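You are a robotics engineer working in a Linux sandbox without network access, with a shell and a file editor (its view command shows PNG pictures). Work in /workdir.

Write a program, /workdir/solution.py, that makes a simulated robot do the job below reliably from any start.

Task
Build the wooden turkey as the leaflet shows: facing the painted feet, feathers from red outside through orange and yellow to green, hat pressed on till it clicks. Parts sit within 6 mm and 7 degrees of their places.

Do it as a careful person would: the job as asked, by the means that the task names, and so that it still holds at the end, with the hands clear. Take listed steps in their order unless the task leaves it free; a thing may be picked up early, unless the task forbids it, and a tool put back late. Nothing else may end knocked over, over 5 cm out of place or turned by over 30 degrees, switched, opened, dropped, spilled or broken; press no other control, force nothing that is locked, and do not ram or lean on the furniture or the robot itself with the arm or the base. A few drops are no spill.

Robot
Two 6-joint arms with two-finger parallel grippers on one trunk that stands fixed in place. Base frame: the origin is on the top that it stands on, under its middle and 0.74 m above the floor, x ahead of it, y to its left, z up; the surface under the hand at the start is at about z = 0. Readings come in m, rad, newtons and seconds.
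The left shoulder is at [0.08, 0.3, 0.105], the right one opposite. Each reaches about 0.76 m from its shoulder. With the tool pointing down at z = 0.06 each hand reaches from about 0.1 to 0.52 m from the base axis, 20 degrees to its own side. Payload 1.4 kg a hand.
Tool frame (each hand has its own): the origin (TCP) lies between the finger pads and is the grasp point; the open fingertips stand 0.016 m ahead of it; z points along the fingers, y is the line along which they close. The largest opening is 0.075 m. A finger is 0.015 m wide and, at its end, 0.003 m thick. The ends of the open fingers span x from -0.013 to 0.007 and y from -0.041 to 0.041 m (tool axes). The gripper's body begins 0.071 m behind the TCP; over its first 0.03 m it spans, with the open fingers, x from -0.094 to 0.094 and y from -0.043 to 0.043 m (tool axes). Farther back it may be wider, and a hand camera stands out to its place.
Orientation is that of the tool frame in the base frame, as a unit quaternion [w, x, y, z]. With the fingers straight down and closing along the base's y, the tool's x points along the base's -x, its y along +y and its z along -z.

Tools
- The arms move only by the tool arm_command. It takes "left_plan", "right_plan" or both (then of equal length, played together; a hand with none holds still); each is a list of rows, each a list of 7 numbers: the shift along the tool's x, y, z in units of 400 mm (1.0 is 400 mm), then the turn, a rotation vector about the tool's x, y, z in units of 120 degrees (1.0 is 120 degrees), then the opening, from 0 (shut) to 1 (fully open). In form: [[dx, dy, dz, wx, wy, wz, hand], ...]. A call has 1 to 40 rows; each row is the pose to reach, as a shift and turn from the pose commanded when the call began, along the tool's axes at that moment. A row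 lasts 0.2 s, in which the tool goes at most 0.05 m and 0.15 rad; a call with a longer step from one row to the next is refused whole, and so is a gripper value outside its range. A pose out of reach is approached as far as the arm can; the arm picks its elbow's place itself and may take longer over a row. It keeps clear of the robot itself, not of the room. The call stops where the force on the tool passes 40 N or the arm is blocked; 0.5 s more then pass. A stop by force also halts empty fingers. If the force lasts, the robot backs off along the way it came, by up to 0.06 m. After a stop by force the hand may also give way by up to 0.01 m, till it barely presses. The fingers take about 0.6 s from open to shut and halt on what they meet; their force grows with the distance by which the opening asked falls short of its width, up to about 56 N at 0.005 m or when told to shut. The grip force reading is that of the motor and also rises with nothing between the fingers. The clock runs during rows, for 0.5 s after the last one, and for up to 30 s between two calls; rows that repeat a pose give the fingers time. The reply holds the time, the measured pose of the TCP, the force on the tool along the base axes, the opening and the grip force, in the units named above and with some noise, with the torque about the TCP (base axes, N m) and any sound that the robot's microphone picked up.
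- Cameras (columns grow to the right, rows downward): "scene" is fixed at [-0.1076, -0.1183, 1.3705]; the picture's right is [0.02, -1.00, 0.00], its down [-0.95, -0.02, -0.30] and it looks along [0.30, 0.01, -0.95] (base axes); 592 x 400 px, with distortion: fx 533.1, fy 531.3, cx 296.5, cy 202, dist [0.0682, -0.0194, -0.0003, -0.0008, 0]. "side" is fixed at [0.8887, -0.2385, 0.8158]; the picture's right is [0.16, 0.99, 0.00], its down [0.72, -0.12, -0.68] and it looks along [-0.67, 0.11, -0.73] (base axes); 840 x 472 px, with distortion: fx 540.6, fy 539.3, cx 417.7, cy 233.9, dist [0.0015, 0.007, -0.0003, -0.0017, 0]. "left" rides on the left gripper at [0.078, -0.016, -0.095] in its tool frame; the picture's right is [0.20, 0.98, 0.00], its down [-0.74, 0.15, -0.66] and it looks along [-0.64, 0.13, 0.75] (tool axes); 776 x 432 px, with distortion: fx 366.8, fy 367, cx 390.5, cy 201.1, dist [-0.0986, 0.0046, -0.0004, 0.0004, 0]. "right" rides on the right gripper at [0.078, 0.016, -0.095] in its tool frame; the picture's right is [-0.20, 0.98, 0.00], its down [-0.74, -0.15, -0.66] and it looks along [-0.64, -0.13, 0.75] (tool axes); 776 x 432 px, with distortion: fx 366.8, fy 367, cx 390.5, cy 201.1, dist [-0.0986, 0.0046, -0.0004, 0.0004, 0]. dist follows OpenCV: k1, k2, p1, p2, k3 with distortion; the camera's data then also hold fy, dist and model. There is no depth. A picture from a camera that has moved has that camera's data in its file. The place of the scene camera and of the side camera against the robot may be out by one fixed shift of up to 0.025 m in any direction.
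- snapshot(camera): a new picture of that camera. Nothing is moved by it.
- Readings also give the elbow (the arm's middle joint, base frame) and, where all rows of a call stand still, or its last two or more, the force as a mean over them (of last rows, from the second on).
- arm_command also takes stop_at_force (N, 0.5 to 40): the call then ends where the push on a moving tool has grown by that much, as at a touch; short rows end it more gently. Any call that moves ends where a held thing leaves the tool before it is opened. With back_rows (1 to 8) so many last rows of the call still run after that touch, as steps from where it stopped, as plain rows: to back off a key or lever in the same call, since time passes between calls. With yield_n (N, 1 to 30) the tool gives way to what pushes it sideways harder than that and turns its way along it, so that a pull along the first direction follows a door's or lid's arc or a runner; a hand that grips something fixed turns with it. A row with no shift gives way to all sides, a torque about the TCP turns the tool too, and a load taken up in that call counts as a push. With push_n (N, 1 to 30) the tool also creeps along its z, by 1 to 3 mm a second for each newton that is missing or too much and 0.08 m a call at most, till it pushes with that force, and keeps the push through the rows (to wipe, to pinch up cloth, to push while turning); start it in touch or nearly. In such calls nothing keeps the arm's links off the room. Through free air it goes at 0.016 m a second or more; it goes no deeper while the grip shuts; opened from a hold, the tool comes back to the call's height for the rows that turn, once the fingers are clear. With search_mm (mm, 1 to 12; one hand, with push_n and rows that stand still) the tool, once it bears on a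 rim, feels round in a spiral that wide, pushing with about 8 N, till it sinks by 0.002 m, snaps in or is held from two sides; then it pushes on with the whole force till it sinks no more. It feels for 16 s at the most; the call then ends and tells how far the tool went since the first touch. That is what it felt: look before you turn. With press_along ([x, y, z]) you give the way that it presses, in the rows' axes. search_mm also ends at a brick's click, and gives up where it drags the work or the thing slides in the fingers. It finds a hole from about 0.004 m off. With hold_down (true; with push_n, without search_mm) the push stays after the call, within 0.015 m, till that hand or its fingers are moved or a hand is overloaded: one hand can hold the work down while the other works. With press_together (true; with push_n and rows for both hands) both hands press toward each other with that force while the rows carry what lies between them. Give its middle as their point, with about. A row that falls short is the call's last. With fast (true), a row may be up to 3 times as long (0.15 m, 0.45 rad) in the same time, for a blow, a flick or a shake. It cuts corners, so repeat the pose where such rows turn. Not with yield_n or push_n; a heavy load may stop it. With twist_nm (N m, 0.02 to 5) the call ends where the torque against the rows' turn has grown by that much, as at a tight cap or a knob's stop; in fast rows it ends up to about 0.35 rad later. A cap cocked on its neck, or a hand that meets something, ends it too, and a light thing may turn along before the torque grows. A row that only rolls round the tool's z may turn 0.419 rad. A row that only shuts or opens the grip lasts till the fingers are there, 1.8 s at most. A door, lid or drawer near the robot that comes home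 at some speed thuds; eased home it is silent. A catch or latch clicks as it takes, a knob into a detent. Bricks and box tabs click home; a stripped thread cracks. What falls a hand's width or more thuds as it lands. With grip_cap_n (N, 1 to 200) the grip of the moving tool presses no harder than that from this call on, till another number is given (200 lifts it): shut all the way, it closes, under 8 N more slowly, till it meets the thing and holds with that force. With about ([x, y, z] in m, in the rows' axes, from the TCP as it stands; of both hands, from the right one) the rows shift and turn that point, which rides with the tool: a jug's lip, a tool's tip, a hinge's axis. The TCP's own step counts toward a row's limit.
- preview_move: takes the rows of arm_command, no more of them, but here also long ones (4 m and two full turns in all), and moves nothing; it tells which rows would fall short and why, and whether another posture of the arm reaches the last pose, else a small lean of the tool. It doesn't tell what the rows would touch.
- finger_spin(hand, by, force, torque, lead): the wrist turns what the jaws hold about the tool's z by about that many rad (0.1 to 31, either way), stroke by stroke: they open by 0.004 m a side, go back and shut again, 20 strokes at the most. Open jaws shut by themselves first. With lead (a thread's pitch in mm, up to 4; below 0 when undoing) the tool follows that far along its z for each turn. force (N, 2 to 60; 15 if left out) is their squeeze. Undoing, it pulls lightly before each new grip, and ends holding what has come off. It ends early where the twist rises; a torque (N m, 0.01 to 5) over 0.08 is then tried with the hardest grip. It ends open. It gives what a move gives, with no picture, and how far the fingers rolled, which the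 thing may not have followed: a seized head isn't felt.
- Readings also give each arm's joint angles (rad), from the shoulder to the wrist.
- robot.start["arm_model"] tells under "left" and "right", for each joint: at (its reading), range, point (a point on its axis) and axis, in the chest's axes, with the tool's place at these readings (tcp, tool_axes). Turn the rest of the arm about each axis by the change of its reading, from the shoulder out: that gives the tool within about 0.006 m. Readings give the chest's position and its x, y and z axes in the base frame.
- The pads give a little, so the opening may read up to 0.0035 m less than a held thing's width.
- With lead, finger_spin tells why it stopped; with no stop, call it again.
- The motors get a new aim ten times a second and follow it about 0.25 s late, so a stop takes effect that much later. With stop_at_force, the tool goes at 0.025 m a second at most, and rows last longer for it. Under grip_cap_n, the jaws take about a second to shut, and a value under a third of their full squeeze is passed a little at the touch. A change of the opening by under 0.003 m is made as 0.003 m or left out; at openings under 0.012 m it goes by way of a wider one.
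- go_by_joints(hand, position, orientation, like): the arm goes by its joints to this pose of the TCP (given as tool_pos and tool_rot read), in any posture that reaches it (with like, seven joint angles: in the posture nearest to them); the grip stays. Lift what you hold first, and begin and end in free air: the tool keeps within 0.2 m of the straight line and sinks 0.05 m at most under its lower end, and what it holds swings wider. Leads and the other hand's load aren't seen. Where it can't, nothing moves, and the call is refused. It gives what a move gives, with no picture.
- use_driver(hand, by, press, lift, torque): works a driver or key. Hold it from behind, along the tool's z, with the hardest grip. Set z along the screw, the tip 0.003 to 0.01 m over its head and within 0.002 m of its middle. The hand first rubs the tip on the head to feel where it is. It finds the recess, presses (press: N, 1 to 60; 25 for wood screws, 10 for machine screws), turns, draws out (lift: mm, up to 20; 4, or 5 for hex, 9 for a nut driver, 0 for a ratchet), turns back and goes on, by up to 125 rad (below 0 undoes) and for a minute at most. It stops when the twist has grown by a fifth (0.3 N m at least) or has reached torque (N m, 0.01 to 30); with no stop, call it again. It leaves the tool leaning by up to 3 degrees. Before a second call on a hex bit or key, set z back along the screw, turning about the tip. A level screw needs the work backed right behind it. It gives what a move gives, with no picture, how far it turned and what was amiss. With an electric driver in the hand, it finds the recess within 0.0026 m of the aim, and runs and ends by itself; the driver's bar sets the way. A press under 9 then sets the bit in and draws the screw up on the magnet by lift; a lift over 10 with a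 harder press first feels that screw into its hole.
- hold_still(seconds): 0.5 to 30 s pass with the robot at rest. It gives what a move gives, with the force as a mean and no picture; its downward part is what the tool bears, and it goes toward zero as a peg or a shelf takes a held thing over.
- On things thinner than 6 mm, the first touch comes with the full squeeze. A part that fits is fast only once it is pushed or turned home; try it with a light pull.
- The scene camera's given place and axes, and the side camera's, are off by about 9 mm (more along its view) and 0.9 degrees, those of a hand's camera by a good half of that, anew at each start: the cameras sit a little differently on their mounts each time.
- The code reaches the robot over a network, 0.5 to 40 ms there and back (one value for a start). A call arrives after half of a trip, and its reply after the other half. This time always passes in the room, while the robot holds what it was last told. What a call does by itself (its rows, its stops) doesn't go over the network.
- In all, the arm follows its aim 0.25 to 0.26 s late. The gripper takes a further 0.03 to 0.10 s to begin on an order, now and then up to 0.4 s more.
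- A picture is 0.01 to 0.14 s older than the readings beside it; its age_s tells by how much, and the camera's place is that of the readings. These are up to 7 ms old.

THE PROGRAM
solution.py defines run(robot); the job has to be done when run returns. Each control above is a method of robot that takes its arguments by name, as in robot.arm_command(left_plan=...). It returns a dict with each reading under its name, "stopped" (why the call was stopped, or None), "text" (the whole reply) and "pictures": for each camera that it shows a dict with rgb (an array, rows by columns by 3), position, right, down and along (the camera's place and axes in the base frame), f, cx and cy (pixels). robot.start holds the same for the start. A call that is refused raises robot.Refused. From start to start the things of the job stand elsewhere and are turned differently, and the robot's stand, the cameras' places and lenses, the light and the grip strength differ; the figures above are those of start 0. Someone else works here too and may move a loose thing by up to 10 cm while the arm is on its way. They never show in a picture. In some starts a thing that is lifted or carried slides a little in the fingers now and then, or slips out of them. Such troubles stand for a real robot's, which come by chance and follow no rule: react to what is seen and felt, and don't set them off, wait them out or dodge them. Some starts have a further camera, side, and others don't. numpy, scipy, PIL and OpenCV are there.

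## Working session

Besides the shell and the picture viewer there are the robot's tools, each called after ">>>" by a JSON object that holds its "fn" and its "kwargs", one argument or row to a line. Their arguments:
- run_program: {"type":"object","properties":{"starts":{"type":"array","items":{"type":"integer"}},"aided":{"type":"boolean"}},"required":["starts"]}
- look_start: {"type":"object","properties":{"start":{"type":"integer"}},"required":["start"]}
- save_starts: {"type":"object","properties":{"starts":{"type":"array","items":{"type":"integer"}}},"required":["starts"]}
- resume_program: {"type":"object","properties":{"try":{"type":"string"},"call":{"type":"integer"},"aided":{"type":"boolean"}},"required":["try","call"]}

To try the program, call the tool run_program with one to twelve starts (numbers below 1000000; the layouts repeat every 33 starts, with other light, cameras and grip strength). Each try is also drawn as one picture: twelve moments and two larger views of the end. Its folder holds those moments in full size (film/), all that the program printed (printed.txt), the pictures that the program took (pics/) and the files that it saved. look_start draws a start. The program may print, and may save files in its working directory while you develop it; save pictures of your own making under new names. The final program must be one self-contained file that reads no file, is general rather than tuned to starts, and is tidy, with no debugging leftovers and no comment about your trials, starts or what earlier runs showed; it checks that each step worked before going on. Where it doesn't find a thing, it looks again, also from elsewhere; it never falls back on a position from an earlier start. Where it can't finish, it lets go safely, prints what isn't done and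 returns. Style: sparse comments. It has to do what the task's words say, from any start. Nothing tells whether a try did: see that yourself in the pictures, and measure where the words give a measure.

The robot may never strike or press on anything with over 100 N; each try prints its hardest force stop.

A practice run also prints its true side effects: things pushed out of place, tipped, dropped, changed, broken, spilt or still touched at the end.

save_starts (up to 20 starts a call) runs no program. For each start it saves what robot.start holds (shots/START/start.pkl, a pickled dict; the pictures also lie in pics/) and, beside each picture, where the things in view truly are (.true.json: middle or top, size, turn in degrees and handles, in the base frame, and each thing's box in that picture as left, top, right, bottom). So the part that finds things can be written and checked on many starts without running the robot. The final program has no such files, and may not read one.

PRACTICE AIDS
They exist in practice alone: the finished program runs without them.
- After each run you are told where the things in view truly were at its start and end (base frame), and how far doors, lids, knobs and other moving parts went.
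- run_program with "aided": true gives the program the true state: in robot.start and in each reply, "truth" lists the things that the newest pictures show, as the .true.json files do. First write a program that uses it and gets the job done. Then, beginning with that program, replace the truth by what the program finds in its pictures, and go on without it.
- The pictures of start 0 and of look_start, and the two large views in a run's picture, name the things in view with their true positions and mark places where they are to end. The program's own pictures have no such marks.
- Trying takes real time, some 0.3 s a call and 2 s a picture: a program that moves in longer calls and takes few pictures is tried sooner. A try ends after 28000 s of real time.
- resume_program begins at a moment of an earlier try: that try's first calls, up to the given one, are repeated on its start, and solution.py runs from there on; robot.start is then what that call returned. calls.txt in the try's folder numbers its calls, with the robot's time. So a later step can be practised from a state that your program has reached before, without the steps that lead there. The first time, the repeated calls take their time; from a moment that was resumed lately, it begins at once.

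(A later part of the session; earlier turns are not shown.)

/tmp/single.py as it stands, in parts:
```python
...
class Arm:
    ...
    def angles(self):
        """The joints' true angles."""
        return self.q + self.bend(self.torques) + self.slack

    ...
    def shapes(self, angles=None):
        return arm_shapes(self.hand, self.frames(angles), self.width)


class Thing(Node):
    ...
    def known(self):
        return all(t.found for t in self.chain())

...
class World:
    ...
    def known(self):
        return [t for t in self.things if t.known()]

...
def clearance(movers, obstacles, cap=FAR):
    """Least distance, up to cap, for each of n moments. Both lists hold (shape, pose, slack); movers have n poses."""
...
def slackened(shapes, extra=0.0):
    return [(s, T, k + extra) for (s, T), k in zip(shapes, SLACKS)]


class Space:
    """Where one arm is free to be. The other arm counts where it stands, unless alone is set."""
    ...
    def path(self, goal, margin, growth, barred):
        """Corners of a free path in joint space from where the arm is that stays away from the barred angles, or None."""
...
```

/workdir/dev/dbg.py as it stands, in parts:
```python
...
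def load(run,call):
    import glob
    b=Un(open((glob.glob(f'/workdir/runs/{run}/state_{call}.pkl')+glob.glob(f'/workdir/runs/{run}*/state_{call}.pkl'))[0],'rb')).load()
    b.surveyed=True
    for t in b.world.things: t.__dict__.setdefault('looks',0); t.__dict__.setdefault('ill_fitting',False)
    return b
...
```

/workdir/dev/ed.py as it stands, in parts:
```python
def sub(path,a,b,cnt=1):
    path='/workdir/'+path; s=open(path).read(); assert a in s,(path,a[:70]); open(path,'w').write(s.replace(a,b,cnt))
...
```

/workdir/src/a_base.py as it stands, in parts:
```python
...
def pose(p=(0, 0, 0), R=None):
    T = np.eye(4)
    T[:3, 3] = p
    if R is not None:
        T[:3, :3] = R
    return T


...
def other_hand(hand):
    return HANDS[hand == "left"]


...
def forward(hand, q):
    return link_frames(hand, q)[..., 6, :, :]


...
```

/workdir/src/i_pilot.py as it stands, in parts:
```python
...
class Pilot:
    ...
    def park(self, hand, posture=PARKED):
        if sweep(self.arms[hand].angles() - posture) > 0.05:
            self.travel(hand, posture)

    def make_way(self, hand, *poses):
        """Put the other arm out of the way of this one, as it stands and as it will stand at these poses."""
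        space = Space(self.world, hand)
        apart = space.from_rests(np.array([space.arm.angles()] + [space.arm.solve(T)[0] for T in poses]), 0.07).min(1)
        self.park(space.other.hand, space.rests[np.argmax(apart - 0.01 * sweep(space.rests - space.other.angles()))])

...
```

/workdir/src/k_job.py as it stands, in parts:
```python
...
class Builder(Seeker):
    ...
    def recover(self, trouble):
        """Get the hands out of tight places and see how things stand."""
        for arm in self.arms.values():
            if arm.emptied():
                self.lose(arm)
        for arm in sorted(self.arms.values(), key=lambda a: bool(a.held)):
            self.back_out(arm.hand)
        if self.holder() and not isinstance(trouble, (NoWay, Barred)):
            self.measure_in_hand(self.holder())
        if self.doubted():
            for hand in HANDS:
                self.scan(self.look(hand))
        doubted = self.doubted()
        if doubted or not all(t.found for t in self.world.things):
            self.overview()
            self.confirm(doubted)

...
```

```bash
cd /workdir; W=190 dev/L 039_start42 | grep -v "fingers [lr]" | awk '/=== step 1 body/{f=1} f{print; n++} n>62{exit}'; echo; W=190 dev/L 039_start47 | grep -v "fingers [lr]" | grep -n -B12 -A22 "MISHAP call 176"; cat dev/slides.py
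```

```text
=== step 1 body call 61 t=73.5 real 97
 > confirm call 61 ['body']
  SHIFT 66 stand on table [-2.  -9.3 -0. ] 0deg
  SHIFT 66 rack on table [-3.2 -9.  -0.1] 0deg
  SHIFT 66 quiver on table [-1.  -9.4 -0. ] 0deg
  SHIFT 66 body on table [-3.5 -8.5 -0. ] 0deg
  SHIFT 66 head on table [-5.2 -9.9  2.6] 3deg
  SHIFT 66 hat on table [-0.2 -9.7 -0. ] 0deg
  look 66 right  [5 seen]
 > confirm call 66 []
 > confirm call 66 []
 > confirm call 66 []
 > pick call 66 body [  64.1 -534.1   52.8] right at [ 6.7  0.  67.1] z[ -3.   0. -10.] w36 open66 cost0.2 
  look 71 right  [1 seen]
  look 74 right  [1 seen]
  look 77 right rack?(0/0,62,s23,x0) [1 seen]
  look 82 right rack?(53/53,19,s1,x12)(44/44,16,s3,x2) body+(88/75,207,s1,x2) [1 seen]
 > seat call 82 body right at [ 7.1 -0.1 66.5] z[ -3.   0. -10.] w36 open52 cost0.3
  REPLY 84 stopped in row 5 (right hand): the held thing left the tool; the commanded pose is now the measured one | stopped in row 5 (right hand): the held thing left the tool; the commande
!!! MISHAP call 84 the right arm was stopped: stopped in row 5 (right hand): the held thing left the tool; the commanded pose is now the measured one
 > recover call 84 [('hat', 2, True)]
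  look 85 left  [2 seen]
  look 86 right  [1 seen]
  FOUND body in right at [  51.8 -545.    52.9] z [-0. -0.  1.] in None was None
 > overview call 86 
  look 92 scene  [16 seen]
  look 93 side  [8 seen]
 > confirm call 93 ['hat']
  look 96 left hat-(22/22,146,s4,x4)(23/22,142,s1,x3)(23/22,142,s10,x1) [3 seen]
  FOUND hat in left at [345.7 246.1  14.8] z [ 0. -0.  1.] in None was [345.2 248.3  16.5]
  look 99 left  [8 seen]
=== step 1 body call 99 t=124.4 real 155
 > confirm call 99 ['body']
  look 104 right  [4 seen]
 > confirm call 104 ['body']
  look 107 right  [5 seen]
 > confirm call 107 []
 > confirm call 107 []
 > pick call 107 body [  51.6 -546.2   52.9] right at [-6.7  0.  67.1] z[  3.   0. -10.] w36 open66 cost0.3 
  look 112 right stand+(45/44,125,s0,x2)(45/44,125,s0,x3)(79/79,125,s3,x0) [7 seen]
  look 115 right  [7 seen]
  look 118 right  [7 seen]
  look 123 right body+(90/75,201,s1,x2) [6 seen]
 > seat call 123 body right at [-7.6 -0.1 65.8] z[  3.   0. -10.] w36 open52 cost0.5
  look 126 right body+(74/64,200,s1,x4)(74/64,200,s1,x4)(73/63,201,s8,x1) [6 seen]
    tip call 126 [-1.7 -8.  14.1] rot [-0.7  0.1  0.5] sd [0.3 0.3 0.3] F [-2.6, -1.7, -2.9]
    tip call 128 [-0.1  1.   1.7] rot [ 0.2 -0.  -0.2] sd [0.6 0.8 0.5] F [1.5, 2.6, -1.2]
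  look 129 right body+(75/67,199,s1,x2)(75/67,199,s1,x2)(75/66,201,s8,x0) [6 seen]
    tip call 129 [0.  1.3 1.6] rot [ 0.2 -0.1 -0.2] sd [0.2 0.2 0.2] F [1.5, 2.6, -1.2]
    tip call 131 [0.5 0.2 3.2] rot [-0.2  0.1  0.3] sd [0.4 0.4 0.3] F [1.7, 1.4, -0.4]
  look 132 right body+(74/66,201,s1,x1)(74/66,201,s1,x1)(73/64,201,s8,x0) [6 seen]
    tip call 132 [0.5 0.4 3.3] rot [-0.2  0.1  0.6] sd [0.2 0.2 0.2] F [1.7, 1.4, -0.4]
    tip call 134 [1.1 1.5 0. ] rot [ 0.1 -0.   0.4] sd [0.3 0.4 0.3] F [-0.1, 0.2, 6.7]
    tip call 136 [-0.5 -0.3 -0.1] rot [-0.2  0.1  0.3] sd [0.4 0.5 0.3] F [-1.0, 0.1, -1.3]
    tip call 140 [ 0.8 -0.5 -3.4] rot [ 0.1 -0.1 -0.1] sd [0.6 0.7 0.4] F [-2.1, 0.3, -1.6]
    tip call 142 [ 0.8 -0.4 -7.9] rot [-0.1 -0.3  0. ] sd [0.7 0.9 0.4] F [2.4, 2.6, 0.0]
  look 146 right body+(71/60,201,s1,x0)(71/60,201,s1,x0)(70/60,201,s8,x0) [6 seen]
    tip call 146 [  1.1  -0.1 -13.4] rot [-0.1 -0.4 -0. ] sd [0.2 0.2 0.2] F [-0.9, -0.1, 0.6]
 > let_go call 146 
  look 151 right  [7 seen]
=== step 2 wing call 151 t=196.5 real 236
 > confirm call 151 []
 > confirm call 151 []

88-  look 142 left wing+(99/99,130,s1,x17)(99/99,131,s1,x17)(95/95,131,s8,x7) [1 seen]
89-  look 149 left wing+(96/94,131,s2,x1) [1 seen]
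90- > hand_over call 149 wing to right at [ 4.  0. 21.] z[10.  0. -3.] w6 open26 cost0.0 site [403.3 -72.7 339.8]
91-  look 156 left wing?(37/34,132,s1,x7)(37/34,132,s1,x7)(46/43,141,s10,x9) [0 seen]
92-  look 157 right wing?(48/32,115,s1,x1)(49/32,115,s1,x1)(31/31,80,s6,x17) [0 seen]
93-  look 160 left wing?(45/31,132,s1,x3)(46/33,132,s1,x3)(52/46,136,s10,x8) [0 seen]
94-  look 161 right wing+(65/57,120,s1,x7)(65/57,120,s1,x7)(29/27,112,s7,x23) [1 seen]
95-  look 164 left wing?(53/39,131,s1,x4)(50/39,131,s1,x4)(58/42,135,s11,x2) [0 seen]
96-  look 165 right wing?(57/50,129,s1,x5)(57/50,129,s1,x5)(32/32,112,s8,x20) [0 seen]
97-  look 172 right wing?(57/46,109,s1,x4)(57/46,109,s1,x4)(57/48,108,s5,x1) [0 seen]
98- > seat call 172 wing right at [ 5.5 -0.  21.5] z[10.  0. -3.] w6 open36 cost0.7
99-  REPLY 176 stopped in row 6 (right hand): the held thing left the tool; the commanded pose is now the measured one | heard: thud / stopped in row 6 (right hand): the held thing left the too
100:!!! MISHAP call 176 the right arm was stopped: stopped in row 6 (right hand): the held thing left the tool; the commanded pose is now the measured one
101- > recover call 176 []
102- > overview call 176 
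103-  look 182 scene  [13 seen]
104-  FOUND wing in scene at [293.7  82.7   3. ] z [0.9 0.3 0. ] in None was None
105-  look 183 side  [6 seen]
106- > confirm call 183 []
107-=== step 2 wing call 183 t=195.4 real 250
108- > confirm call 183 ['wing']
109-  look 186 left  [5 seen]
110- > confirm call 186 ['wing']
111-  look 189 left  [5 seen]
112- > confirm call 189 []
113- > confirm call 189 []
114- > pick call 189 wing [292.5  81.4   3.3] right at [  0.   15.5 -21. ] z[ 0. -9.  5.] w9 open25 cost2.9 
115-  look 196 right  [12 seen]
116-  look 199 right  [11 seen]
117-  look 202 right  [11 seen]
118-  look 205 right  [11 seen]
119-  look 212 right wing?(52/52,75,s7,x5)(53/53,74,s7,x5)(57/55,64,s15,x2) [11 seen]
120- > hand_over call 212 wing to left at [ 4.  0. 21.] z[  0.   0. -10.] w6 open26 cost0.0 site [398.4 110.4 226.7]
121-  look 217 right wing+(97/95,70,s7,x3) [5 seen]
122-  look 218 left wing+(73/54,143,s2,x1)(68/55,143,s1,x1)(69/55,144,s14,x0) red?(83/83,10,s1,x1)(83/83,10,s1,x1)(97/97,11,s32,x1) [3 seen]
import re,glob,sys
for f in sorted(glob.glob('/workdir/runs/0[234]*/log.txt')):
    if f.split('/')[3]<(sys.argv[1] if len(sys.argv)>1 else '028'): continue
    cur=None; ph=None; out=[]; n=0
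    for l in open(f):
        m=re.match(r'=== step (\d+) (\w+)',l)
        if m: cur=m[2]; k=m[1]
        m=re.match(r' > (\w+)',l)
        if m and m[1] in('pick','seat','hand_over','let_go','recover'): ph=m[1]; first=True; n+=m[1]=='let_go'
        m=re.match(r'  look (\d+)',l)
        if m and ph in('seat','hand_over'):
            g=re.search(cur+r'[+?-]\((\d+)/\d+,(\d+)[^)]*\)\([^)]*\)\((\d+)/\d+,(\d+)',l)
            if g and int(g[3])-int(g[1])>=20 and int(g[3])>70: out.append(f"{cur}{k}@{m[1]}{ph[0]}{'F' if first else ''}:{g[1]}>{g[3]}")
            first=False
    print(f.split('/')[3],n,' '.join(out))
```

```bash
cd /workdir/dev; cat > /tmp/pk.py <<'EOF'
import sys; sys.path.insert(0,'/workdir/dev')
import os; os.chdir('/tmp')
from dbg import *
import glob
print(forward('right',PARKED)[:3,3]*1000, forward('right',PARKED)[:3,2])
for r in RESTS: print(forward('left',r)[:3,3]*1000)
for d in sorted(glob.glob('/workdir/runs/039_*')):
    last=max(int(f.split('_')[-1][:-4]) for f in glob.glob(d+'/state_*.pkl') if not f.endswith('r.pkl'))
    b=load(os.path.basename(d),last)
    out=[]
    for h in HANDS:
        a=b.arms[h]
        out.append(clearance(slackened(a.shapes(a.angles()[None])),[(t.shape,t.pose(),0) for t in b.world.known() if t.name!='leaflet'],0.3)[0]*1000)
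    print(d[-8:],np.round(out))
EOF
python3 /tmp/pk.py
```

```text
[ 241.1 -300.   269.9] [ 0.7  0.  -0.7]
[241.1 300.  269.9]
[320.3 300.  665.7]
[198.5 416.6 269.9]
[ 92.8 763.2 548. ]
_start42 [239.  68.]
_start43 [224. 118.]
_start44 [207.  94.]
_start45 [174. 123.]
_start46 [227.  42.]
_start47 [187.  80.]
_start48 [213. 143.]
_start49 [243. 143.]
```

```bash
cd /workdir; cat src/c_kit.py
```

```text
from b_shapes import *

# ---------------------------------------------------------------- the robot's shapes

def finger_pieces(side):
    """One finger from its tip to its root, with its gripping face in the plane y = 0."""
    stations = [(15.4, 5.8, -7.3, 2.6, 2.6, 0.3), (-3, 6.8, -21.5, 5.0, 4.5, 0.4), (-14, 7.3, -31, 6.7, 6, 0.6),
                (-43, 7.7, -62, 18.5, 14, 2.5), (-55, 7.5, -95, 24.3, 20, 4), (-67, 7.5, -97, 24.5, 20, 4.5)]
    rings = [[(p, side * t, z), (p, side * c, z), (p - 2 * c - 0.5, 0, z), (m, 0, z), (m, side * u, z)]
             for z, p, m, t, u, c in stations]
    return rings[0] + rings[1] + rings[2], rings[2] + rings[3], rings[3] + rings[4] + rings[5]


@functools.cache
def both_fingers(width):
    shape = Shape()
    for side in SIDES:
        for points in finger_pieces(side):
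            shape.add(np.array(points) + Y * side * width * 500)
    shape.done()
    shape.rank[(shape.points[:, 2] < -0.0645) | (shape.points[:, 0] < -0.04)] = 1e9
    return shape


SIDES = (-1, 1)
FINGERS = {side: [lump(points, spacing=s) for points, s in zip(finger_pieces(side), (4, 7, 11))] for side in SIDES}
PALM = lump(box((-95, 6), (-48, 48), (-91, -67)), drum((31, -91), (31, -195), count=10, x=-44), spacing=13)
CAMERA = {hand: lump(box((-14, 14), (-14, 14), (-20, 10)) + CAMERA_AT[hand] * 1000,
                     box((-20, -14), (-9, 9), (-132, -108)) + (box((-6, 6), (-7, 7), (-18, -4)) + CAMERA_AT[hand] * 1000).tolist(),
                     spacing=10) for hand in HANDS}
LINK_SHAPES = {1: lump(box((-32, 32), (-42, 42), (20, 296)), spacing=28, paint="grey"),
               2: lump(box((-92, -28), (-36, 36), (0, 275)), box((-80, 30), (-42, 42), (-32, 30)), spacing=25, paint="grey"),
               3: lump(box((-98, 32), (-42, 42), (-30, 106)), spacing=18)}
FOOT_SHAPE = lump(box((-40, 52), (-45, 45), (-105, 32)), box((-40, 40), (-102, 102), (-105, -85)))
POLE = lump(drum((55, 0), (55, 90), count=12), box((-30, 30), (-28, 28), (0, 100)) + box((-130, -70), (-28, 28), [720]))


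def hand_shapes(hand, tool, width):
    """The gripper's shapes with their poses, the two fingertips first."""
    fingers = {side: tool @ pose([0, side * width / 2, 0]) for side in SIDES}
    return [(FINGERS[side][i], fingers[side]) for i in range(3) for side in SIDES] + [(PALM, tool), (CAMERA[hand], tool)]


def arm_shapes(hand, frames, width):
    return hand_shapes(hand, frames[..., 6, :, :], width) + [(s, frames[..., i, :, :]) for i, s in LINK_SHAPES.items()]


# ---------------------------------------------------------------- the kit (mm; a part's origin is the root of its tenon)

HALF_TURN = turn(Z, math.pi)
TAIL_SLOT, BODY_SLOT = at(0, 45, 26), at(0, -15, 26)
NECK_SOCKET, HAT_SEAT = at(0, 0, 92), at(0, 0, 70.4)
WING_SOCKETS = [at(0, 0, 42, 55) @ at(0, 0, 50), at(0, 0, 42, -55) @ at(0, 0, 50) @ HALF_TURN]
FAN_SOCKETS = {k: at(0, 0, 35, 16 * k) @ at(0, 0, 65) for k in range(-3, 4)}
FEATHERS = ("red", "orange", "yellow", "green")
EYE_WHITES = np.concatenate([np.array(arc(3.3, 57, 0, 315, 8)) + [x, 0] for x in (-7.5, 7.5)])
CHEEKS = np.array(mirrored([(4, 66), (11, 65), (16, 56), (15, 49), (11, 44)]))
LEAFLET_GRID = np.array([[(x, 149 * up - 96, 259 * up + 6) for x in np.linspace(-202, 202, 9)] for up in (0.13, 0.42, 0.72)]) / 1000


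def stand_shape():
    s = Shape().add(box((-100, 100), (-80, 80), (0, 26)), "stand")
    s.mark(TAIL_SLOT, oblong(81.2, 17.1), -1).mark(BODY_SLOT, oblong(41.1, 25), -1)
    for x in (-20.8, 20.8):
        for a, b in (((0, -38), (0, -48)), ((0, -56), (0, -73)), ((4.1, -55.5), (13.6, -68.2)), ((-4.1, -55.5), (-13.6, -68.2))):
            s.mark(at(x, 0, 26), stroke(a, b, 2), 1)
    return s.done()


def rack_shape():
    return Shape().add(box((-115, 115), (-100, 100), (0, 26)), "pine").mark(at(0, 0, 26), oblong(41.3, 25.3), -1).done()


def tail_shape():
    s = Shape().add(plate([(64.9, 0), (-64.9, 0)] + arc(64.9, 35, -90, 90, 41), 23.9), "pine").add(tenon(80, 16, 14), "pine")
    for socket in FAN_SOCKETS.values():
        s.mark(socket, oblong(10.1, 7), -1)
    return s.done(7)


def body_shape():
    foot = math.degrees(math.acos(-42 / 49.9))
    s = Shape().add(plate(arc(49.9, 42, -foot, foot, 61), 35.8), "body").add(tenon(40, 24, 14), "body")
    for socket in WING_SOCKETS + [NECK_SOCKET]:
        s.mark(socket, oblong(10.1, 7), -1)
    return s.done(7)


def head_shape():
    top = math.degrees(math.acos(18.4 / 21))
    s = Shape().add(plate(arc(21, 52, top, 360 - top, 31), 15.8), "head").add(plate(mirrored([(7.9, 0), (10.6, 35)]), 15.8), "head")
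    s.add(tenon(9, 6, 20.4), "head").add(drum((4, 70.4), (4, 79.5), count=16), "head", seen=False)
    s.add(box((-5, 5), [-7.9], (42, 52)) + [(0, -18, 47)], "yellow", seen=False)
    s.add(box((-3, 3), (-7.9, -9.5), (24, 42)), "red", seen=False)
    for x in (-7.5, 7.5):
        s.mark(face(-7.9), np.array(arc(4.7, 57, 0, 330, 12)) + [x, 0], 1, 2.5)
    return s.done(4)


def wing_shape():
    outline = [(-5.2, 0), (-9.7, 4.7), (-12.8, 8.6), (-11.9, 22.8), (0, 31.8), (20.2, 32.4), (45.8, 24.1), (61.3, 12.4),
               (51.1, 4.8), (30.1, 0)]
    s = Shape().add(plate(outline, 6), "wing").add(tenon(9, 6, 20.7), "wing")
    for y in (-3, 3):
        for low, high, tip in ((22.9, 25.8, (50, 15.9)), (14.8, 17.7, (55.5, 12.3)), (6.9, 9.7, (60, 8.7))):
            s.mark(face(y), [(3.9, low), (3.9, high), tip], -1, 2)
    return s.done(4)


def hat_shape():
    rings = (14.6, 3), (13.8, 11.3), (12, 29.7)
    s = Shape().add(drum((22, 0), (22, 3))).add(drum(*rings[:2]), "yellow").add(drum(*rings[1:]))
    for ring, other in itertools.permutations(np.array(drum(ring)) / 1000 for ring in rings[:2]):
        for a, b, inward in zip(ring, np.roll(ring, -1, 0), other - ring):
            normal = unit((a + b) * [1, 1, 0])
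            s.edge(a, b, normal, normal, inward, inward, MARK, PAINTS.index("yellow"), 1)
    return s.done(4)


def feather_shape(paint):
    vane = mirrored([(3.7, 0), (13, 56), (16.3, 82), (16.3, 96.4), (13.2, 110.5), (7.2, 121), (0, 126)])
    s = Shape().add(plate(vane, 5.9), paint).add(tenon(9, 5.9, 16), paint)
    for y in (-2.95, 2.95):
        s.mark(face(y), stroke((0, 15.8), (0, 86.7), 1.9), 1).mark(face(y), mirrored([(0, 86.7), (5, 99.4), (0, 115)]), 1, 4)
    return s.done(5)


def leaflet_shape():
    s = Shape().add([(x, y + d, z) for x in (-210, 210) for y, z in ((-96, 6), (53, 265)) for d in (0, 1.5)], "paper")
    return s.add(box((-205, 205), (-90, 97), [0]) + box((-150, 150), (46, 50), [245]), "grey", seen=False).done()


class Grasp:
    """A pose of the tool on a part, with the part's width there and a cost for how poorly it holds."""

    def __init__(self, T, width, cost, shallow=False):
        self.pose, self.width, self.cost, self.shallow = T, width, cost, shallow


def pinches(closing, width, spots, angles, both=False, short=0, shallow=False):
    """Grasps that close along an axis of the part and come in at these angles about it. spots: x, z and a cost."""
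    straight = np.cross(closing, -Y if closing[1] == 0 else X)
    straight = straight * (-1 if straight[2] > 0 else 1)
    return [Grasp(frame([x / 1000, 0, z / 1000], rot(closing * a) @ straight, closing * way) @ pose(-Z * short / 1000),
                  width / 1000, cost, shallow)
            for x, z, cost in spots for a in np.radians(angles) for way in ((1, -1) if both else (1,))]


def flat_pinches(closing, width, spots, thickness, both=False):
    """Grasps across a plate that lies on a top, with the fingertips nearly down to its far face."""
    return [g for a in around(45) for g in pinches(
        closing, width, [(x, z, cost + abs(a) / 60) for x, z, cost in spots], [a - 90, a + 90], both,
        15.4 - (thickness / 2 - 1.9 - 6.6 * abs(math.sin(rad(a)))) / math.cos(rad(a)), thickness < 10)]


def rim_pinches(width, radius, height, depths, angles):
    return [g for a in angles for depth, cost in depths for g in pinches(
        Y, width, [((radius - depth) * math.sin(rad(a)), height + (radius - depth) * math.cos(rad(a)), cost)], [a])]


def around(limit, size=15):
    return np.arange(-limit, limit + 1, size)


def lying(shape, R):
    """The shape's pose on a level top when it is turned by R, its middle over the origin."""
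    middle = R @ shape.middle
    return pose([-middle[0], -middle[1], -(shape.corners @ R.T)[:, 2].min()], R)


class Kind:
    """What is known beforehand of one sort of thing. Its tenon is so long and goes so deep into its socket."""

    def __init__(self, shape, tenon=0, depth=0, mass=0.01, grasps=(), turns=1, tilts=(0,), wobble=0.3):
        self.shape, self.tenon, self.depth, self.mass, self.wobble = shape, tenon / 1000, depth / 1000, mass, wobble
        self.paint = shape.solids[0].paint
        self.turns = [turn(Z, 2 * math.pi * k / turns) for k in range(turns)]
        self.rests = [lying(shape, rot(X * rad(t)) if np.isscalar(t) else rot(np.radians(t))) for t in tilts]
        self.grasps = [g for g in grasps if self.fits(g)]

    def fits(self, grasp):
        shapes = hand_shapes("left", grasp.pose, grasp.width + 0.002)[:7]
        return min(self.shape.distance(apply(T, s.probes)).min() - (0.004 if s is PALM else 0) for s, T in shapes) > 0

    def home(self, mouth):
        return mouth @ pose(Z * (self.tenon - self.depth))


TAIL_GRASPS = rim_pinches(24, 65, 35, [(58, 0.2), (42, 0), (26, 0.05), (10, 0.3)], around(90))
BODY_GRASPS = (rim_pinches(36, 50, 42, [(56, 0.2), (40, 0), (24, 0.05), (10, 0.3)], around(105))
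               + pinches(X, 40, [(0, -8.5, 1.0), (0, -11.5, 1.2)], [-135, -120, -105, -90, 90, 105, 120, 135]))
WING_GRASPS = (pinches(Y, 6, [(-3, 19, 0.1), (4, 21, 0), (18, 20, 0.2), (33, 17, 0.5), (48, 14, 0.7)], around(165), both=True)
               + pinches(Z, 32.4, [(15, 16.2, 0.6)], [-120, -90, -60, 60, 90, 120], both=True)
               + flat_pinches(Z, 32.4, [(15, 16.2, 0.8)], 6, both=True) + flat_pinches(X, 9, [(0, -12, 1.0)], 6, both=True))
HEAD_GRASPS = (pinches(Y, 16, [(0, 69, 0.4), (13, 54, 0.4), (-13, 54, 0.4), (0, 10, 0.3)], around(135), both=True)
               + pinches(X, 19.5, [(0, 14, 0.2)], around(135), both=True)
               + flat_pinches(X, 19.5, [(0, 14, 0.3)], 15.8, both=True)
               + [g for a in around(40, 20) for closing in [rot(Y * rad(a)) @ X] for g in
                  pinches(closing, 42, [(0, 52, 0.1 + abs(a) / 200)], around(135), both=True)
                  + flat_pinches(closing, 42, [(0, 52, 0.2 + abs(a) / 200)], 17.8, both=True)])
HAT_GRASPS = ([g for a in around(105, 7.5) for g in pinches(Y, 27.5, [(0, 25 - max(abs(a) - 45, 0) / 15, 0)], [a])]
              + pinches(Y, 44, [(0, 1.5, 0.8)], 180 + around(45), short=9))
FEATHER_GRASPS = (pinches(Y, 6, [(0, 114, 0.3), (0, 98, 0.15), (0, 82, 0.05), (0, 66, 0), (0, 42, 0.15), (0, 20, 0.3)], around(135))
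                  + pinches(X, 32.6, [(0, 89, 0.3)], around(135)) + pinches(X, 32.6, [(0, 94, 0.5)], around(135), short=6)
                  + pinches(X, 28.8, [(0, 58, 0.5)], around(135)) + pinches(X, 22.5, [(0, 42, 0.5)], around(135))
                  + flat_pinches(X, 32.6, [(0, 89, 0.8)], 5.9) + flat_pinches(X, 9, [(0, -8, 1.2)], 5.9))

HEAD_TILTS = (-90, 77.5) + tuple((x, way * y, 0) for x, y in ((74.6, 37.1), (49, 63), (0, 76.5)) for way in SIDES)

KINDS = {
    "stand": Kind(stand_shape()),
    "rack": Kind(rack_shape(), turns=2),
    "quiver": Kind(Shape().add(box((-105, 105), (-65, 65), (0, 22)), "pine").done(), turns=2),
    "leaflet": Kind(leaflet_shape()),
    "tail": Kind(tail_shape(), 14, 14, 0.17, TAIL_GRASPS, 2, (0, 90)),
    "body": Kind(body_shape(), 14, 14, 0.17, BODY_GRASPS, 2, (0, 90), 1.0),
    "wing": Kind(wing_shape(), 20.7, 19.2, 0.01, WING_GRASPS, 1, (90, -90), 1.0),
    "head": Kind(head_shape(), 20.4, 19.1, 0.02, HEAD_GRASPS, 1, HEAD_TILTS, 6.0),
    "hat": Kind(hat_shape(), 9, 8.6, 0.01, HAT_GRASPS, 24, (0, 180, 110.5)),
    **{paint: Kind(feather_shape(paint), 16, 19.3, 0.01, FEATHER_GRASPS, 2, (90,), 1.5) for paint in FEATHERS}}

# Where a part stands in another thing; that thing's symmetry gives the rest.
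SOCKETS = {
    "rack": [("tail", at(-40, 75, 26)), ("wing", at(30, -75, 26)), ("wing", at(-30, -75, 26) @ HALF_TURN),
             ("body", at(0, 0, 26)), ("head", at(85, 75, 26)), ("head", at(85, 75, 26) @ HALF_TURN)],
    "quiver": [("feather", at(x, y, 21)) for y, xs in ((-45, (-54, 0, 54)), (45, (-81, -27, 27, 81))) for x in xs],
    "stand": [("tail", TAIL_SLOT), ("body", BODY_SLOT)],
    "body": [("wing", KINDS["wing"].home(WING_SOCKETS[0])), ("head", KINDS["head"].home(NECK_SOCKET))],
    "head": [("hat", KINDS["hat"].home(HAT_SEAT))],
    "tail": [("feather", KINDS["red"].home(FAN_SOCKETS[k])) for k in range(4)]}
```

```bash
cd /workdir; W=170 dev/L 039_start49 | grep -v "fingers [lr]" | grep -B26 -A24 "MISHAP call 839"; grep END runs/039_start49/log.txt | tr '\n' ' '
```

```text
  look 778 left yellow+(99/98,209,s1,x0) [1 seen]
  look 779 right yellow+(97/93,135,s1,x5) [2 seen]
  look 782 left yellow+(98/97,189,s1,x0) [1 seen]
  look 783 right yellow+(96/96,126,s1,x5) [1 seen]
  look 786 left yellow+(98/98,152,s1,x0) [1 seen]
  look 787 right yellow+(97/97,154,s2,x2) [2 seen]
  look 794 right yellow+(96/93,114,s3,x1) [1 seen]
 > hand_over call 794 yellow to left at [ 0.  -5.8 95.6] z[ 0. 10. -3.] w33 open53 cost0.0 site [259.1 -30.9 339.4]
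  look 801 right yellow+(96/93,110,s1,x3) [1 seen]
  look 802 left wing?(100/100,10,s0,x0)(100/100,10,s0,x0)(100/100,10,s2,x0) yellow+(98/98,172,s1,x5) [11 seen]
  look 805 right yellow+(96/93,110,s1,x2) [1 seen]
  look 806 left yellow+(99/98,169,s1,x3) [11 seen]
  look 809 right yellow+(97/94,109,s1,x1) [1 seen]
  look 810 left yellow+(97/97,168,s1,x1) [11 seen]
  look 817 left yellow+(98/97,188,s3,x0) [13 seen]
 > seat call 817 yellow left at [ 0.  -5.8 94.9] z[ 0. 10. -3.] w33 open41 cost3.6
  look 824 left stand?(33/33,33,s0,x3)(35/32,34,s0,x2)(66/64,41,s10,x1) yellow+(98/98,186,s1,x0) [11 seen]
    tip call 824 [-1.   1.  11.4] rot [0.2 1.6 0.5] sd [0.2 0.2 0.3] F [-1.1, 0.2, -0.2]
    tip call 826 [-0.1 -0.7  4. ] rot [ 0.1 -0.2 -0.1] sd [0.6 0.5 0.6] F [2.9, -0.2, 0.9]
  look 827 left stand?(29/29,31,s0,x1)(29/29,31,s0,x1)(64/64,39,s10,x1) yellow+(98/98,186,s1,x0) [11 seen]
    tip call 827 [ 0.5 -0.9  3.6] rot [ 0.2 -0.4 -0.1] sd [0.2 0.2 0.3] F [2.9, -0.2, 0.9]
    tip call 829 [ 1.5 -0.  -0.6] rot [-0.3 -0.9 -0.2] sd [0.4 0.4 0.5] F [3.5, -2.2, 0.7]
    tip call 833 [ 1.8  0.6 -4.7] rot [-0.  -0.9 -0. ] sd [0.5 0.5 0.6] F [3.5, -0.9, 0.7]
    tip call 835 [  1.1   0.4 -10.2] rot [0.  0.2 0.2] sd [0.6 0.6 0.7] F [0.1, 0.1, 0.0]
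  look 839 left stand+(45/37,41,s0,x0)(45/37,41,s0,x0)(87/80,40,s10,x0) yellow+(97/97,164,s1,x0) [10 seen]
    tip call 839 [  0.7   5.2 -18.4] rot [-0.2 -1.2 -0.5] sd [0.3 0.4 0.4] F [0.4, -0.1, 0.3]
!!! MISHAP call 839 the yellow does not go home
 > recover call 839 []
 > measure_in_hand call 841 
  look 848 right yellow+(99/99,143,s17,x1) [3 seen]
  look 849 left yellow+(98/98,184,s1,x4) [1 seen]
=== step 11 yellow call 849 t=956.8 real 1177
 > seat call 849 yellow left at [-0.  -6.7 95.5] z[ 0. 10. -3.] w33 open41 cost3.5
  look 856 left stand+(36/29,14,s0,x0)(100/100,15,s0,x1)(100/100,15,s8,x0) tail+(11/8,74,s1,x3)(99/99,77,s1,x7)(99/99,74,s11,x1) body+(53/49,24,s1,x0)(94/87,31,s0,x0)(94/
    tip call 856 [-0.7 -9.6 13.2] rot [0.2 1.  0.8] sd [0.2 0.3 0.4] F [0.8, 0.5, 0.3]
    tip call 858 [-1.6 -0.2  2.3] rot [0.2 0.8 0.1] sd [0.7 0.7 0.8] F [4.3, -1.0, 0.2]
    tip call 860 [ 0.4 -0.2  2.5] rot [ 0.  -0.3  0.3] sd [0.8 0.8 0.8] F [4.2, -0.6, 1.2]
  look 861 left stand?(31/31,32,s0,x0)(32/32,31,s0,x0)(69/69,36,s10,x1) yellow+(98/98,184,s1,x0) [10 seen]
    tip call 861 [ 0.4 -0.1  2.2] rot [-0.1 -0.1  0.4] sd [0.2 0.2 0.3] F [4.2, -0.6, 1.2]
    tip call 863 [-2.7 -1.3 -0.7] rot [-0.8  0.3 -0.2] sd [0.5 0.4 0.5] F [-1.3, -0.2, 1.4]
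    tip call 867 [ 1.   0.2 -5.3] rot [ 0.   0.1 -0.1] sd [0.6 0.5 0.7] F [2.7, -1.6, 0.4]
    tip call 869 [ 0.3  0.4 -8. ] rot [ 0.  -0.1 -0. ] sd [0.6 0.6 0.8] F [4.3, 0.0, -0.9]
  look 873 left stand?(49/49,45,s0,x0)(49/49,45,s0,x0)(78/78,41,s10,x1) yellow+(98/98,165,s1,x0) [9 seen]
    tip call 873 [  0.5  -0.8 -19. ] rot [-0.2  0.1  0.1] sd [0.2 0.2 0.3] F [0.2, -0.1, 0.2]
 > let_go call 873 
  look 878 left stand-(33/30,35,s0,x0)(40/37,39,s0,x0)(39/35,46,s9,x2) [13 seen]
=== step 12 green call 878 t=1000.3 real 1230
 > confirm call 878 []
 > confirm call 878 []
 > confirm call 878 []
 > confirm call 878 []
END tail 0.4mm 0.5deg END body 0.5mm 0.3deg END wing 0.8mm 2.0deg END wing 1.6mm 2.6deg END head 0.5mm 0.7deg END hat 0.3mm 1.5deg END red 2.6mm 2.6deg END red 2.9mm 2.7deg END orange 2.7mm 2.8deg END orange 2.9mm 3.0deg END yellow 3.3mm 3.3deg END yellow 2.9mm 2.8deg END green 1.6mm 1.2deg 
```

```bash
cd /workdir; cat src/e_world.py
```

```text
from d_vision import *

# ---------------------------------------------------------------- what is believed of the world

STATES = 220
FLEX = np.array([0, 2, 2, 8, 8, 8]) / 1000
DRIFT = np.array([2, 1.5, 1.5, 3, 3, 4]) / 1000
BACKLASH = 0.003


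class Belief:
    """A Kalman filter over the errors of the arms, the cameras and the things."""

    def __init__(self):
        self.P, self.parts, self.used = np.zeros((STATES, STATES)), [], 0

    def allot(self, owner, cov):
        slot = slice(self.used, self.used + len(cov))
        self.used, self.P[slot, slot] = slot.stop, cov
        self.parts.append(owner)
        return slot

    def relative(self, base, node):
        """The pose of node in base, and the step in its own axes per change of the state."""
        T = node.pose()
        return inv(base.pose()) @ T, adjoint(inv(T)) @ (node.slope() - base.slope())

    def doubt(self, base, node):
        J = self.relative(base, node)[1]
        return J @ self.P @ J.T

    def update(self, base, node, measured, H, pull=0):
        """Take in that node stands at the measured pose in base, with information H."""
        total = np.zeros(STATES)
        for _ in range(3):
            T, J = self.relative(base, node)
            PJ = self.P @ J.T
            gain = PJ @ np.linalg.inv(np.eye(6) + H @ J @ PJ)
            change = gain @ (H @ (unstep(inv(T) @ measured) + J @ total) + pull) - total
            for part in self.parts:
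                part.correct(change[part.slot])
            total += change
            if np.abs(change).max() < 0.004:
                break
        self.P -= gain @ H @ PJ.T
        self.P = (self.P + self.P.T) / 2


class Node:
    """A pose that is known up to a small step, relative to a parent."""

    def __init__(self, belief, parent, local, cov):
        self.belief, self.parent, self.local = belief, parent, local
        self.slot = belief.allot(self, cov)

    def pose(self):
        return self.local if self.parent is None else self.parent.pose() @ self.local

    def slope(self):
        J = np.zeros((6, STATES)) if self.parent is None else self.parent.slope()
        J[:, self.slot] = adjoint(self.pose())
        return J

    def correct(self, change):
        self.local = self.local @ step(change)

    def loosen(self, cov):
        self.belief.P[self.slot, self.slot] += cov

    def reset(self, parent, local, cov):
        self.parent, self.local = parent, local
        self.belief.P[self.slot] = self.belief.P[:, self.slot] = 0
        self.loosen(cov)

    def rebase(self, parent, relabel=np.eye(4)):
        """Hang the node on another parent where it is, perhaps with its axes turned by a symmetry."""
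        T, J = self.belief.relative(parent, self)
        F = np.eye(STATES)
        F[self.slot] = adjoint(inv(relabel)) @ J
        self.belief.P = F @ self.belief.P @ F.T
        self.parent, self.local = parent, T @ relabel
        for part in self.belief.parts:
            if isinstance(part, Thing) and part.parent is self:
                part.local, part.socket = inv(relabel) @ part.local, inv(relabel) @ part.socket


class Arm:
    """An arm's tool frame, from its readings and what is learnt of their errors."""

    def __init__(self, belief, hand):
        self.hand, self.belief = hand, belief
        self.foot = Node(belief, None, pose(FOOT[hand]), spread(12, 0.9))
        self.errors = np.concatenate([np.zeros(6), FLEX, np.zeros(6)])
        self.slot = belief.allot(self, np.diag(np.concatenate([[0.025] * 3, [0.045] * 3, 0.5 * FLEX, DRIFT]) ** 2))
        self.q, self.slack, self.torques = None, np.zeros(6), np.zeros(6)
        self.width, self.held, self.grasp, self.cached = OPENING, None, None, None

    def base(self):
        return self.foot.local @ pose(-FOOT[self.hand])

    def emptied(self):
        return self.held is not None and self.width < 0.002

    def read(self, tool, q):
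        """Take in the readings of the tool's pose and of the joints, which are both rounded."""
        frames = link_frames(self.hand, q)
        weights = 0.0004 / np.array([0.0001] * 3 + [0.001] * 3)
        J = weights[:, None] * adjoint(inv(frames[6])) @ joint_twists(frames)
        q = q + np.linalg.solve(np.eye(6) + J.T @ J, J.T @ (weights * unstep(inv(frames[6]) @ tool)))
        moved = q - (q if self.q is None else self.q)
        self.q, self.cached = q, None
        self.torques = gravity_torques(link_frames(self.hand, q), self.held.kind.mass if self.held else 0)
        self.slack = self.slack_after(moved, self.torques)
        keep = np.exp(-np.abs(moved) / 0.15 - np.abs(moved).max() / 0.5)
        drift, P = np.arange(self.slot.stop - 6, self.slot.stop), self.belief.P
        self.errors[12:] *= keep
        P[drift] *= keep[:, None]
        P[:, drift] *= keep
        P[drift, drift] += (1 - keep ** 2) * DRIFT ** 2

    def slack_after(self, moved, torques):
        return np.where(np.abs(torques) > 0.05, np.sign(torques) * BACKLASH, np.clip(self.slack - moved, -BACKLASH, BACKLASH))

    def bend(self, torques):
        return self.errors[:6] + self.errors[6:12] * torques + self.errors[12:]

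    def angles(self):
        """The joints' true angles."""
        return self.q + self.bend(self.torques) + self.slack

    def frames(self, angles=None):
        if angles is not None:
            return self.base() @ link_frames(self.hand, angles)
        if self.cached is None:
            self.cached = self.frames(self.angles())
        return self.cached

    def pose(self):
        return self.frames()[6]

    def slope(self):
        J, twists = self.foot.slope(), joint_twists(self.frames())
        J[:, self.slot] = np.hstack([twists, twists * self.torques, twists])
        return J

    def correct(self, change):
        self.errors += change
        self.cached = None

    def loosen(self):
        drift = np.arange(self.slot.stop - 6, self.slot.stop)
        self.belief.P[drift, drift] += (1.5 * DRIFT) ** 2

    def solve(self, T):
        """True joint angles for tool poses, and their room to the ends of both the joints and their readings."""
        q, room = inverse(self.hand, inv(self.base()) @ T)
        reading = q - self.errors[:6]
        return q, np.minimum(room, np.minimum(reading - Q_LOW, Q_HIGH - reading).min(-1))

    def shapes(self, angles=None):
        return arm_shapes(self.hand, self.frames(angles), self.width)


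class Thing(Node):
    def __init__(self, belief, name):
        super().__init__(belief, None, np.eye(4), spread(0, 0))
        self.call(name)
        self.found, self.misses, self.socket = False, 0, None
        self.forget_looks()

    def call(self, name):
        self.name, self.kind, self.shape = name, KINDS[name], KINDS[name].shape

    def stand_in(self, holder, socket):
        self.socket = socket
        self.reset(holder, socket, self.play())

    def mislay(self, T):
        """The thing has to be found anew; it may be near T."""
        self.reset(None, T, spread(0, 0))
        self.found = False

    def forget_looks(self):
        self.looks, self.face_votes, self.tints, self.ill_fitting = 0, 0, np.zeros(len(FEATHERS)), False

    def chain(self):
        """The thing and those that it stands in."""
        return [self] + (self.parent.chain() if isinstance(self.parent, Thing) else [])

    def known(self):
        return all(t.found for t in self.chain())

    def middle(self):
        return apply(self.pose(), self.shape.middle)

    def level_spread(self, T, mm, degrees, tilt=None):
        """Covariance of a slide and a turn on a level top, for the thing at T."""
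        tilt = tilt or (self.kind.wobble if self.kind.grasps else 0.1)
        A = adjoint(inv(T) @ pose(apply(T, self.shape.middle)))
        return A @ spread(np.array([mm, mm, max(0.3, 0.2 * tilt)]), np.array([tilt, tilt, degrees])) @ A.T

    def play(self):
        """Covariance of the part's pose in a socket."""
        lean = np.array([1.0, 0.5, 0.4] if self.kind.mass > 0.1 else [2.0, 2.5, 2.5])
        A = adjoint(pose(-Z * self.kind.tenon / 2))
        return A @ spread(0.3, lean) @ A.T

    def leeway(self):
        """How far the thing may have been nudged or have slid unnoticed."""
        if self.parent is None:
            return self.level_spread(self.pose(), 8, 6)
        if isinstance(self.parent, Arm):
            A = adjoint(inv(self.local))
            return A @ spread(np.array([4, 0.3, 4]), np.array([0.7, 8, 0.7])) @ A.T
        return 2 * self.play() + spread(np.array([0, 0, 1.5]), np.array([0, 4 * (self.name == "body"), 0]))


class World:
    def __init__(self, start):
        self.rng = np.random.default_rng(0)
        self.belief = belief = Belief()
        self.ground = Node(belief, None, np.eye(4), spread(0, 0))
        self.arms = {hand: Arm(belief, hand) for hand in HANDS}
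        self.things = [Thing(belief, name) for name in
                       ("stand", "rack", "quiver", "leaflet", "tail", "body", "wing", "wing", "head", "hat", "green") + FEATHERS[:3] * 2]
        self.cameras, self.balance, self.failed_poses = {}, {}, []
        self.take_readings(start)
        for name, picture in start["pictures"].items():
            self.balance[name] = np.array([0.05, 0.05, 4.8, 1]) * 0.1
            view = View(name, picture, self.balance[name])
            if name not in HANDS:
                self.cameras[name] = Node(belief, None, view.given, spread(np.array([12, 12, 16]), 0.9))
                continue
            mount = inv(forward(name, self.arms[name].q)) @ view.given
            self.cameras[name] = Node(belief, self.arms[name], mount, spread(np.array([3.5, 3.5, 5]), 0.4))
            self.see_fingers(view, self.arms[name])

    def named(self, name):
        return [t for t in self.things if t.name == name]

    def ill_fame(self, hand, T):
        """A cost for a pose of the tool like those at which something went wrong."""
        gaps = [gap(T, U) for h, U in self.failed_poses if h == hand]
        return sum(0.8 * math.exp(-(distance / 0.04) ** 2 - (angle / 0.5) ** 2) for distance, angle in gaps)

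    def take_readings(self, reply):
        for hand, arm in self.arms.items():
            R = Rotation.from_quat(np.roll(reply[hand + "_tool_rot"], -1)).as_matrix()
            arm.read(pose(reply[hand + "_tool_pos"], R), joints_of(hand, reply[hand + "_joint angles"]))
            arm.width = reply[hand + "_gripper_width"]

    def view_of(self, name, picture):
        return View(name, picture, self.balance[name])

    def known(self):
        return [t for t in self.things if t.known()]

    def scene(self, name, without=None, C=None):
        """All that is known to be there, as shapes with poses in a camera; without a thing, or an arm's fingers."""
        C = inv(self.cameras[name].pose() if C is None else C)
        shapes = [(t.shape, t.pose()) for t in self.known() if t is not without] + [(POLE, np.eye(4))]
        for hand, arm in self.arms.items():
            shapes += [(s, T) for s, T in arm.shapes()[6 * (arm is without):] if hand != name or s is not CAMERA[hand]]
            shapes.append((FOOT_SHAPE, arm.foot.local))
        return [(s, C @ T) for s, T in shapes]

    def see_fingers(self, view, arm):
        """A hand's own fingers tell how its camera sits, the other hand's how the two arms stand to each other."""
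        camera = self.cameras[view.name]
        T, J = self.belief.relative(camera, arm)
        fit = Fit(view, both_fingers(round(arm.width, 3)), T, J @ self.belief.P @ J.T, self.scene(view.name, arm), self.rng)
        if fit.good(0.5) and fit.surprise < 30:
            self.take_in(camera, arm, fit, spread(0.5, 0.2))
        return fit

    def take_in(self, camera, node, fit, floor):
        soften = np.linalg.inv(np.eye(6) + fit.information @ floor)
        self.belief.update(camera, node, fit.pose, soften @ fit.information, soften @ fit.pull)

    def fit(self, view, thing):
        T, J = self.belief.relative(self.cameras[view.name], thing)
        return Fit(view, thing.shape, T, J @ self.belief.P @ J.T + spread(0.15, 0.1), self.scene(view.name, thing), self.rng)

    def accept(self, view, thing, fit):
        self.take_in(self.cameras[view.name], thing, fit, spread(0.12, 0.12))
        thing.misses, thing.ill_fitting = 0, False
        thing.looks += view.name in HANDS and fit.size > 60
        if thing.name == "head":
            self.check_face(view, thing)
        if thing.name in FEATHERS and view.name in HANDS:
            outline = fit.outline
            inner = (outline.pixels(fit.pose) - 2.5 * outline.normal)[outline.hits & ~outline.marks]
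            thing.tints += [view.read(view.layer(PAINTS.index(paint)), inner).sum() if len(inner) else 0 for paint in FEATHERS]
        return True

    def check_face(self, view, head):
        """The head's outline is the same from both sides; its pale eyes tell which is the face."""
        T, scene = inv(self.cameras[view.name].pose()) @ head.pose(), self.scene(view.name)
        for side in SIDES:
            P = apply(T @ face(7.9 * side), np.column_stack([np.vstack([EYE_WHITES, CHEEKS]), np.zeros(len(EYE_WHITES) + len(CHEEKS))]) / 1000)
            facing, px = -side * T[:3, 1] @ unit(P[0]), view.pixel(P)
            shown = view.inside(px) & (cast(P / P[:, 2:], scene)[0] > P[:, 2] - 0.002)
            eyes, cheeks = (w[s] for w, s in zip(*(np.split(a, [len(EYE_WHITES)]) for a in (view.read(view.warmth, px), shown))))
            if facing < 0.35 or P[0, 2] < 0.03 or facing * view.f[0] / P[0, 2] < 600 or len(eyes) < 8 or len(cheeks) < 3:
                continue
            share = eyes.mean() / max(np.median(cheeks), 0.01)
            if np.median(cheeks) > 0.3 and not 0.62 < share < 0.85:
                head.face_votes = min(head.face_votes + (1 if (share < 0.7) == (side < 0) else -1), 4)
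        if head.face_votes < 0:
            parent, head.face_votes = head.parent, 1
            head.rebase(parent or self.ground, HALF_TURN)
            head.parent = parent

    def sort_feathers(self):
        """Name the feathers by the colours that they have shown from close by."""
        feathers = [t for t in self.things if t.name in FEATHERS]
        names = [t.name for t in feathers]
        merit = [[t.tints[FEATHERS.index(n)] / (t.tints.sum() + 20) + 0.1 * (n == t.name) if t.found else 0 for n in names] for t in feathers]
        for i, j in zip(*linear_sum_assignment(merit, maximize=True)):
            feathers[i].call(names[j])

    def track_closely(self, view, thing):
        fit = self.fit(view, thing)
        return fit.good(0.78) and fit.surprise < 16 and self.accept(view, thing, fit)

    def track_widely(self, view, thing, seen):
        """Look for a thing where it should be and around there. True: seen, False: missed, None: cannot tell."""
        fit, saved = self.fit(view, thing), self.belief.P.copy()
        for loose in thing.chain():
            if seen.get(loose):
                break
            loose.loosen(loose.leeway())
        second = self.fit(view, thing)
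        better = second.support > fit.support + 0.1 and second.support * second.size > 1.08 * fit.support * fit.size + 4
        if second.good(0.65) and (better or fit.good() and fit.surprise > 25):
            return self.accept(view, thing, second)
        self.belief.P = saved
        if fit.good():
            return self.accept(view, thing, fit)
        thing.ill_fitting = fit.size > 80
        if fit.absent() and second.support < 0.6:
            thing.misses += 1
            return False
        return None

    def observe(self, view, only=None):
        """Track the things in view, those first that show most."""
        if view.name in HANDS and gap(*(arm.pose() for arm in self.arms.values()))[0] < 0.25:
            self.see_fingers(view, self.arms[other_hand(view.name)])
        C = inv(self.cameras[view.name].pose())
        sizes = {t: Outline(view, t.shape, C @ t.pose(), self.scene(view.name, t)).weight.sum()
                 for t in self.known() if (t.name != "leaflet" if only is None else t in only)}
        things = sorted((t for t in sizes if sizes[t] >= 10), key=lambda t: -sizes[t])
        seen = {t: self.track_closely(view, t) for t in things}
        standing = [t for t in things if not isinstance(t.parent, Arm)]
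        if view.name in HANDS and standing and not any(seen[t] for t in standing):
            self.arms[view.name].loosen()
        for thing in things:
            seen[thing] = seen[thing] or self.track_widely(view, thing, seen)
        return {t: seen.get(t) for t in self.things}
```

```bash
cd /workdir/dev; cat ed.py; cat > /tmp/e1.py <<'EOF'
import sys; sys.path.insert(0,'/workdir/dev')
from ed import *
sub('src/k_job.py','''                for hand in HANDS:
                    self.park(hand)
                break
''','''                for hand in HANDS:
                    self.park(hand)
                for hand in HANDS:
                    self.withdraw(hand)
                break
''')
sub('src/i_pilot.py','''    def make_way(self, hand, *poses):''','''    def withdraw(self, hand):
        """Go to a waiting posture in which the gripper is well away from all things."""
        rests = Space(self.world, other_hand(hand)).rests
        things = [(SLAB, np.eye(4), 0)] + [(t.shape, t.pose(), 0) for t in self.world.known()]
        self.park(hand, rests[clearance(slackened(self.arms[hand].shapes(rests))[:8], things, 0.12).argmax()])

    def make_way(self, hand, *poses):''')
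EOF
python3 /tmp/e1.py; cat > /tmp/pk.py <<'EOF'
import sys; sys.path.insert(0,'/workdir/dev')
import os; os.chdir('/tmp')
from dbg import *
import glob
for d in sorted(glob.glob('/workdir/runs/039_*')):
    last=max(int(f.split('_')[-1][:-4]) for f in glob.glob(d+'/state_*.pkl') if not f.endswith('r.pkl'))
    b=load(os.path.basename(d),last)
    out=[]
    for hand in HANDS:
        rests = Space(b.world, other_hand(hand)).rests
        things = [(SLAB, np.eye(4), 0)] + [(t.shape, t.pose(), 0) for t in b.world.known()]
        out.append((clearance(slackened(b.arms[hand].shapes(rests))[:8], things, 0.12)*1000).round())
    print(d[-8:],*out)
EOF
python3 /tmp/pk.py
```

```text
def sub(path,a,b,cnt=1):
    path='/workdir/'+path; s=open(path).read(); assert a in s,(path,a[:70]); open(path,'w').write(s.replace(a,b,cnt))
def between(path,a,b,new):
    path='/workdir/'+path; s=open(path).read(); i=s.index(a); j=s.index(b,i+1) if b else len(s); open(path,'w').write(s[:i]+new+s[j:])
_start42 [120. 120.] [ 69. 120. 120. 120.]
_start43 [120. 120.] [119. 120. 120. 120.]
_start44 [120. 120.] [ 93. 120. 120. 120.]
_start45 [120. 120.] [120. 120. 120. 120.]
_start46 [120. 120.] [ 41. 120. 120. 120.]
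_start47 [120. 120.] [112. 120. 120. 120.]
_start48 [120. 120.] [120. 120. 120. 120.]
_start49 [120. 120.] [120. 120. 120. 120.]
```

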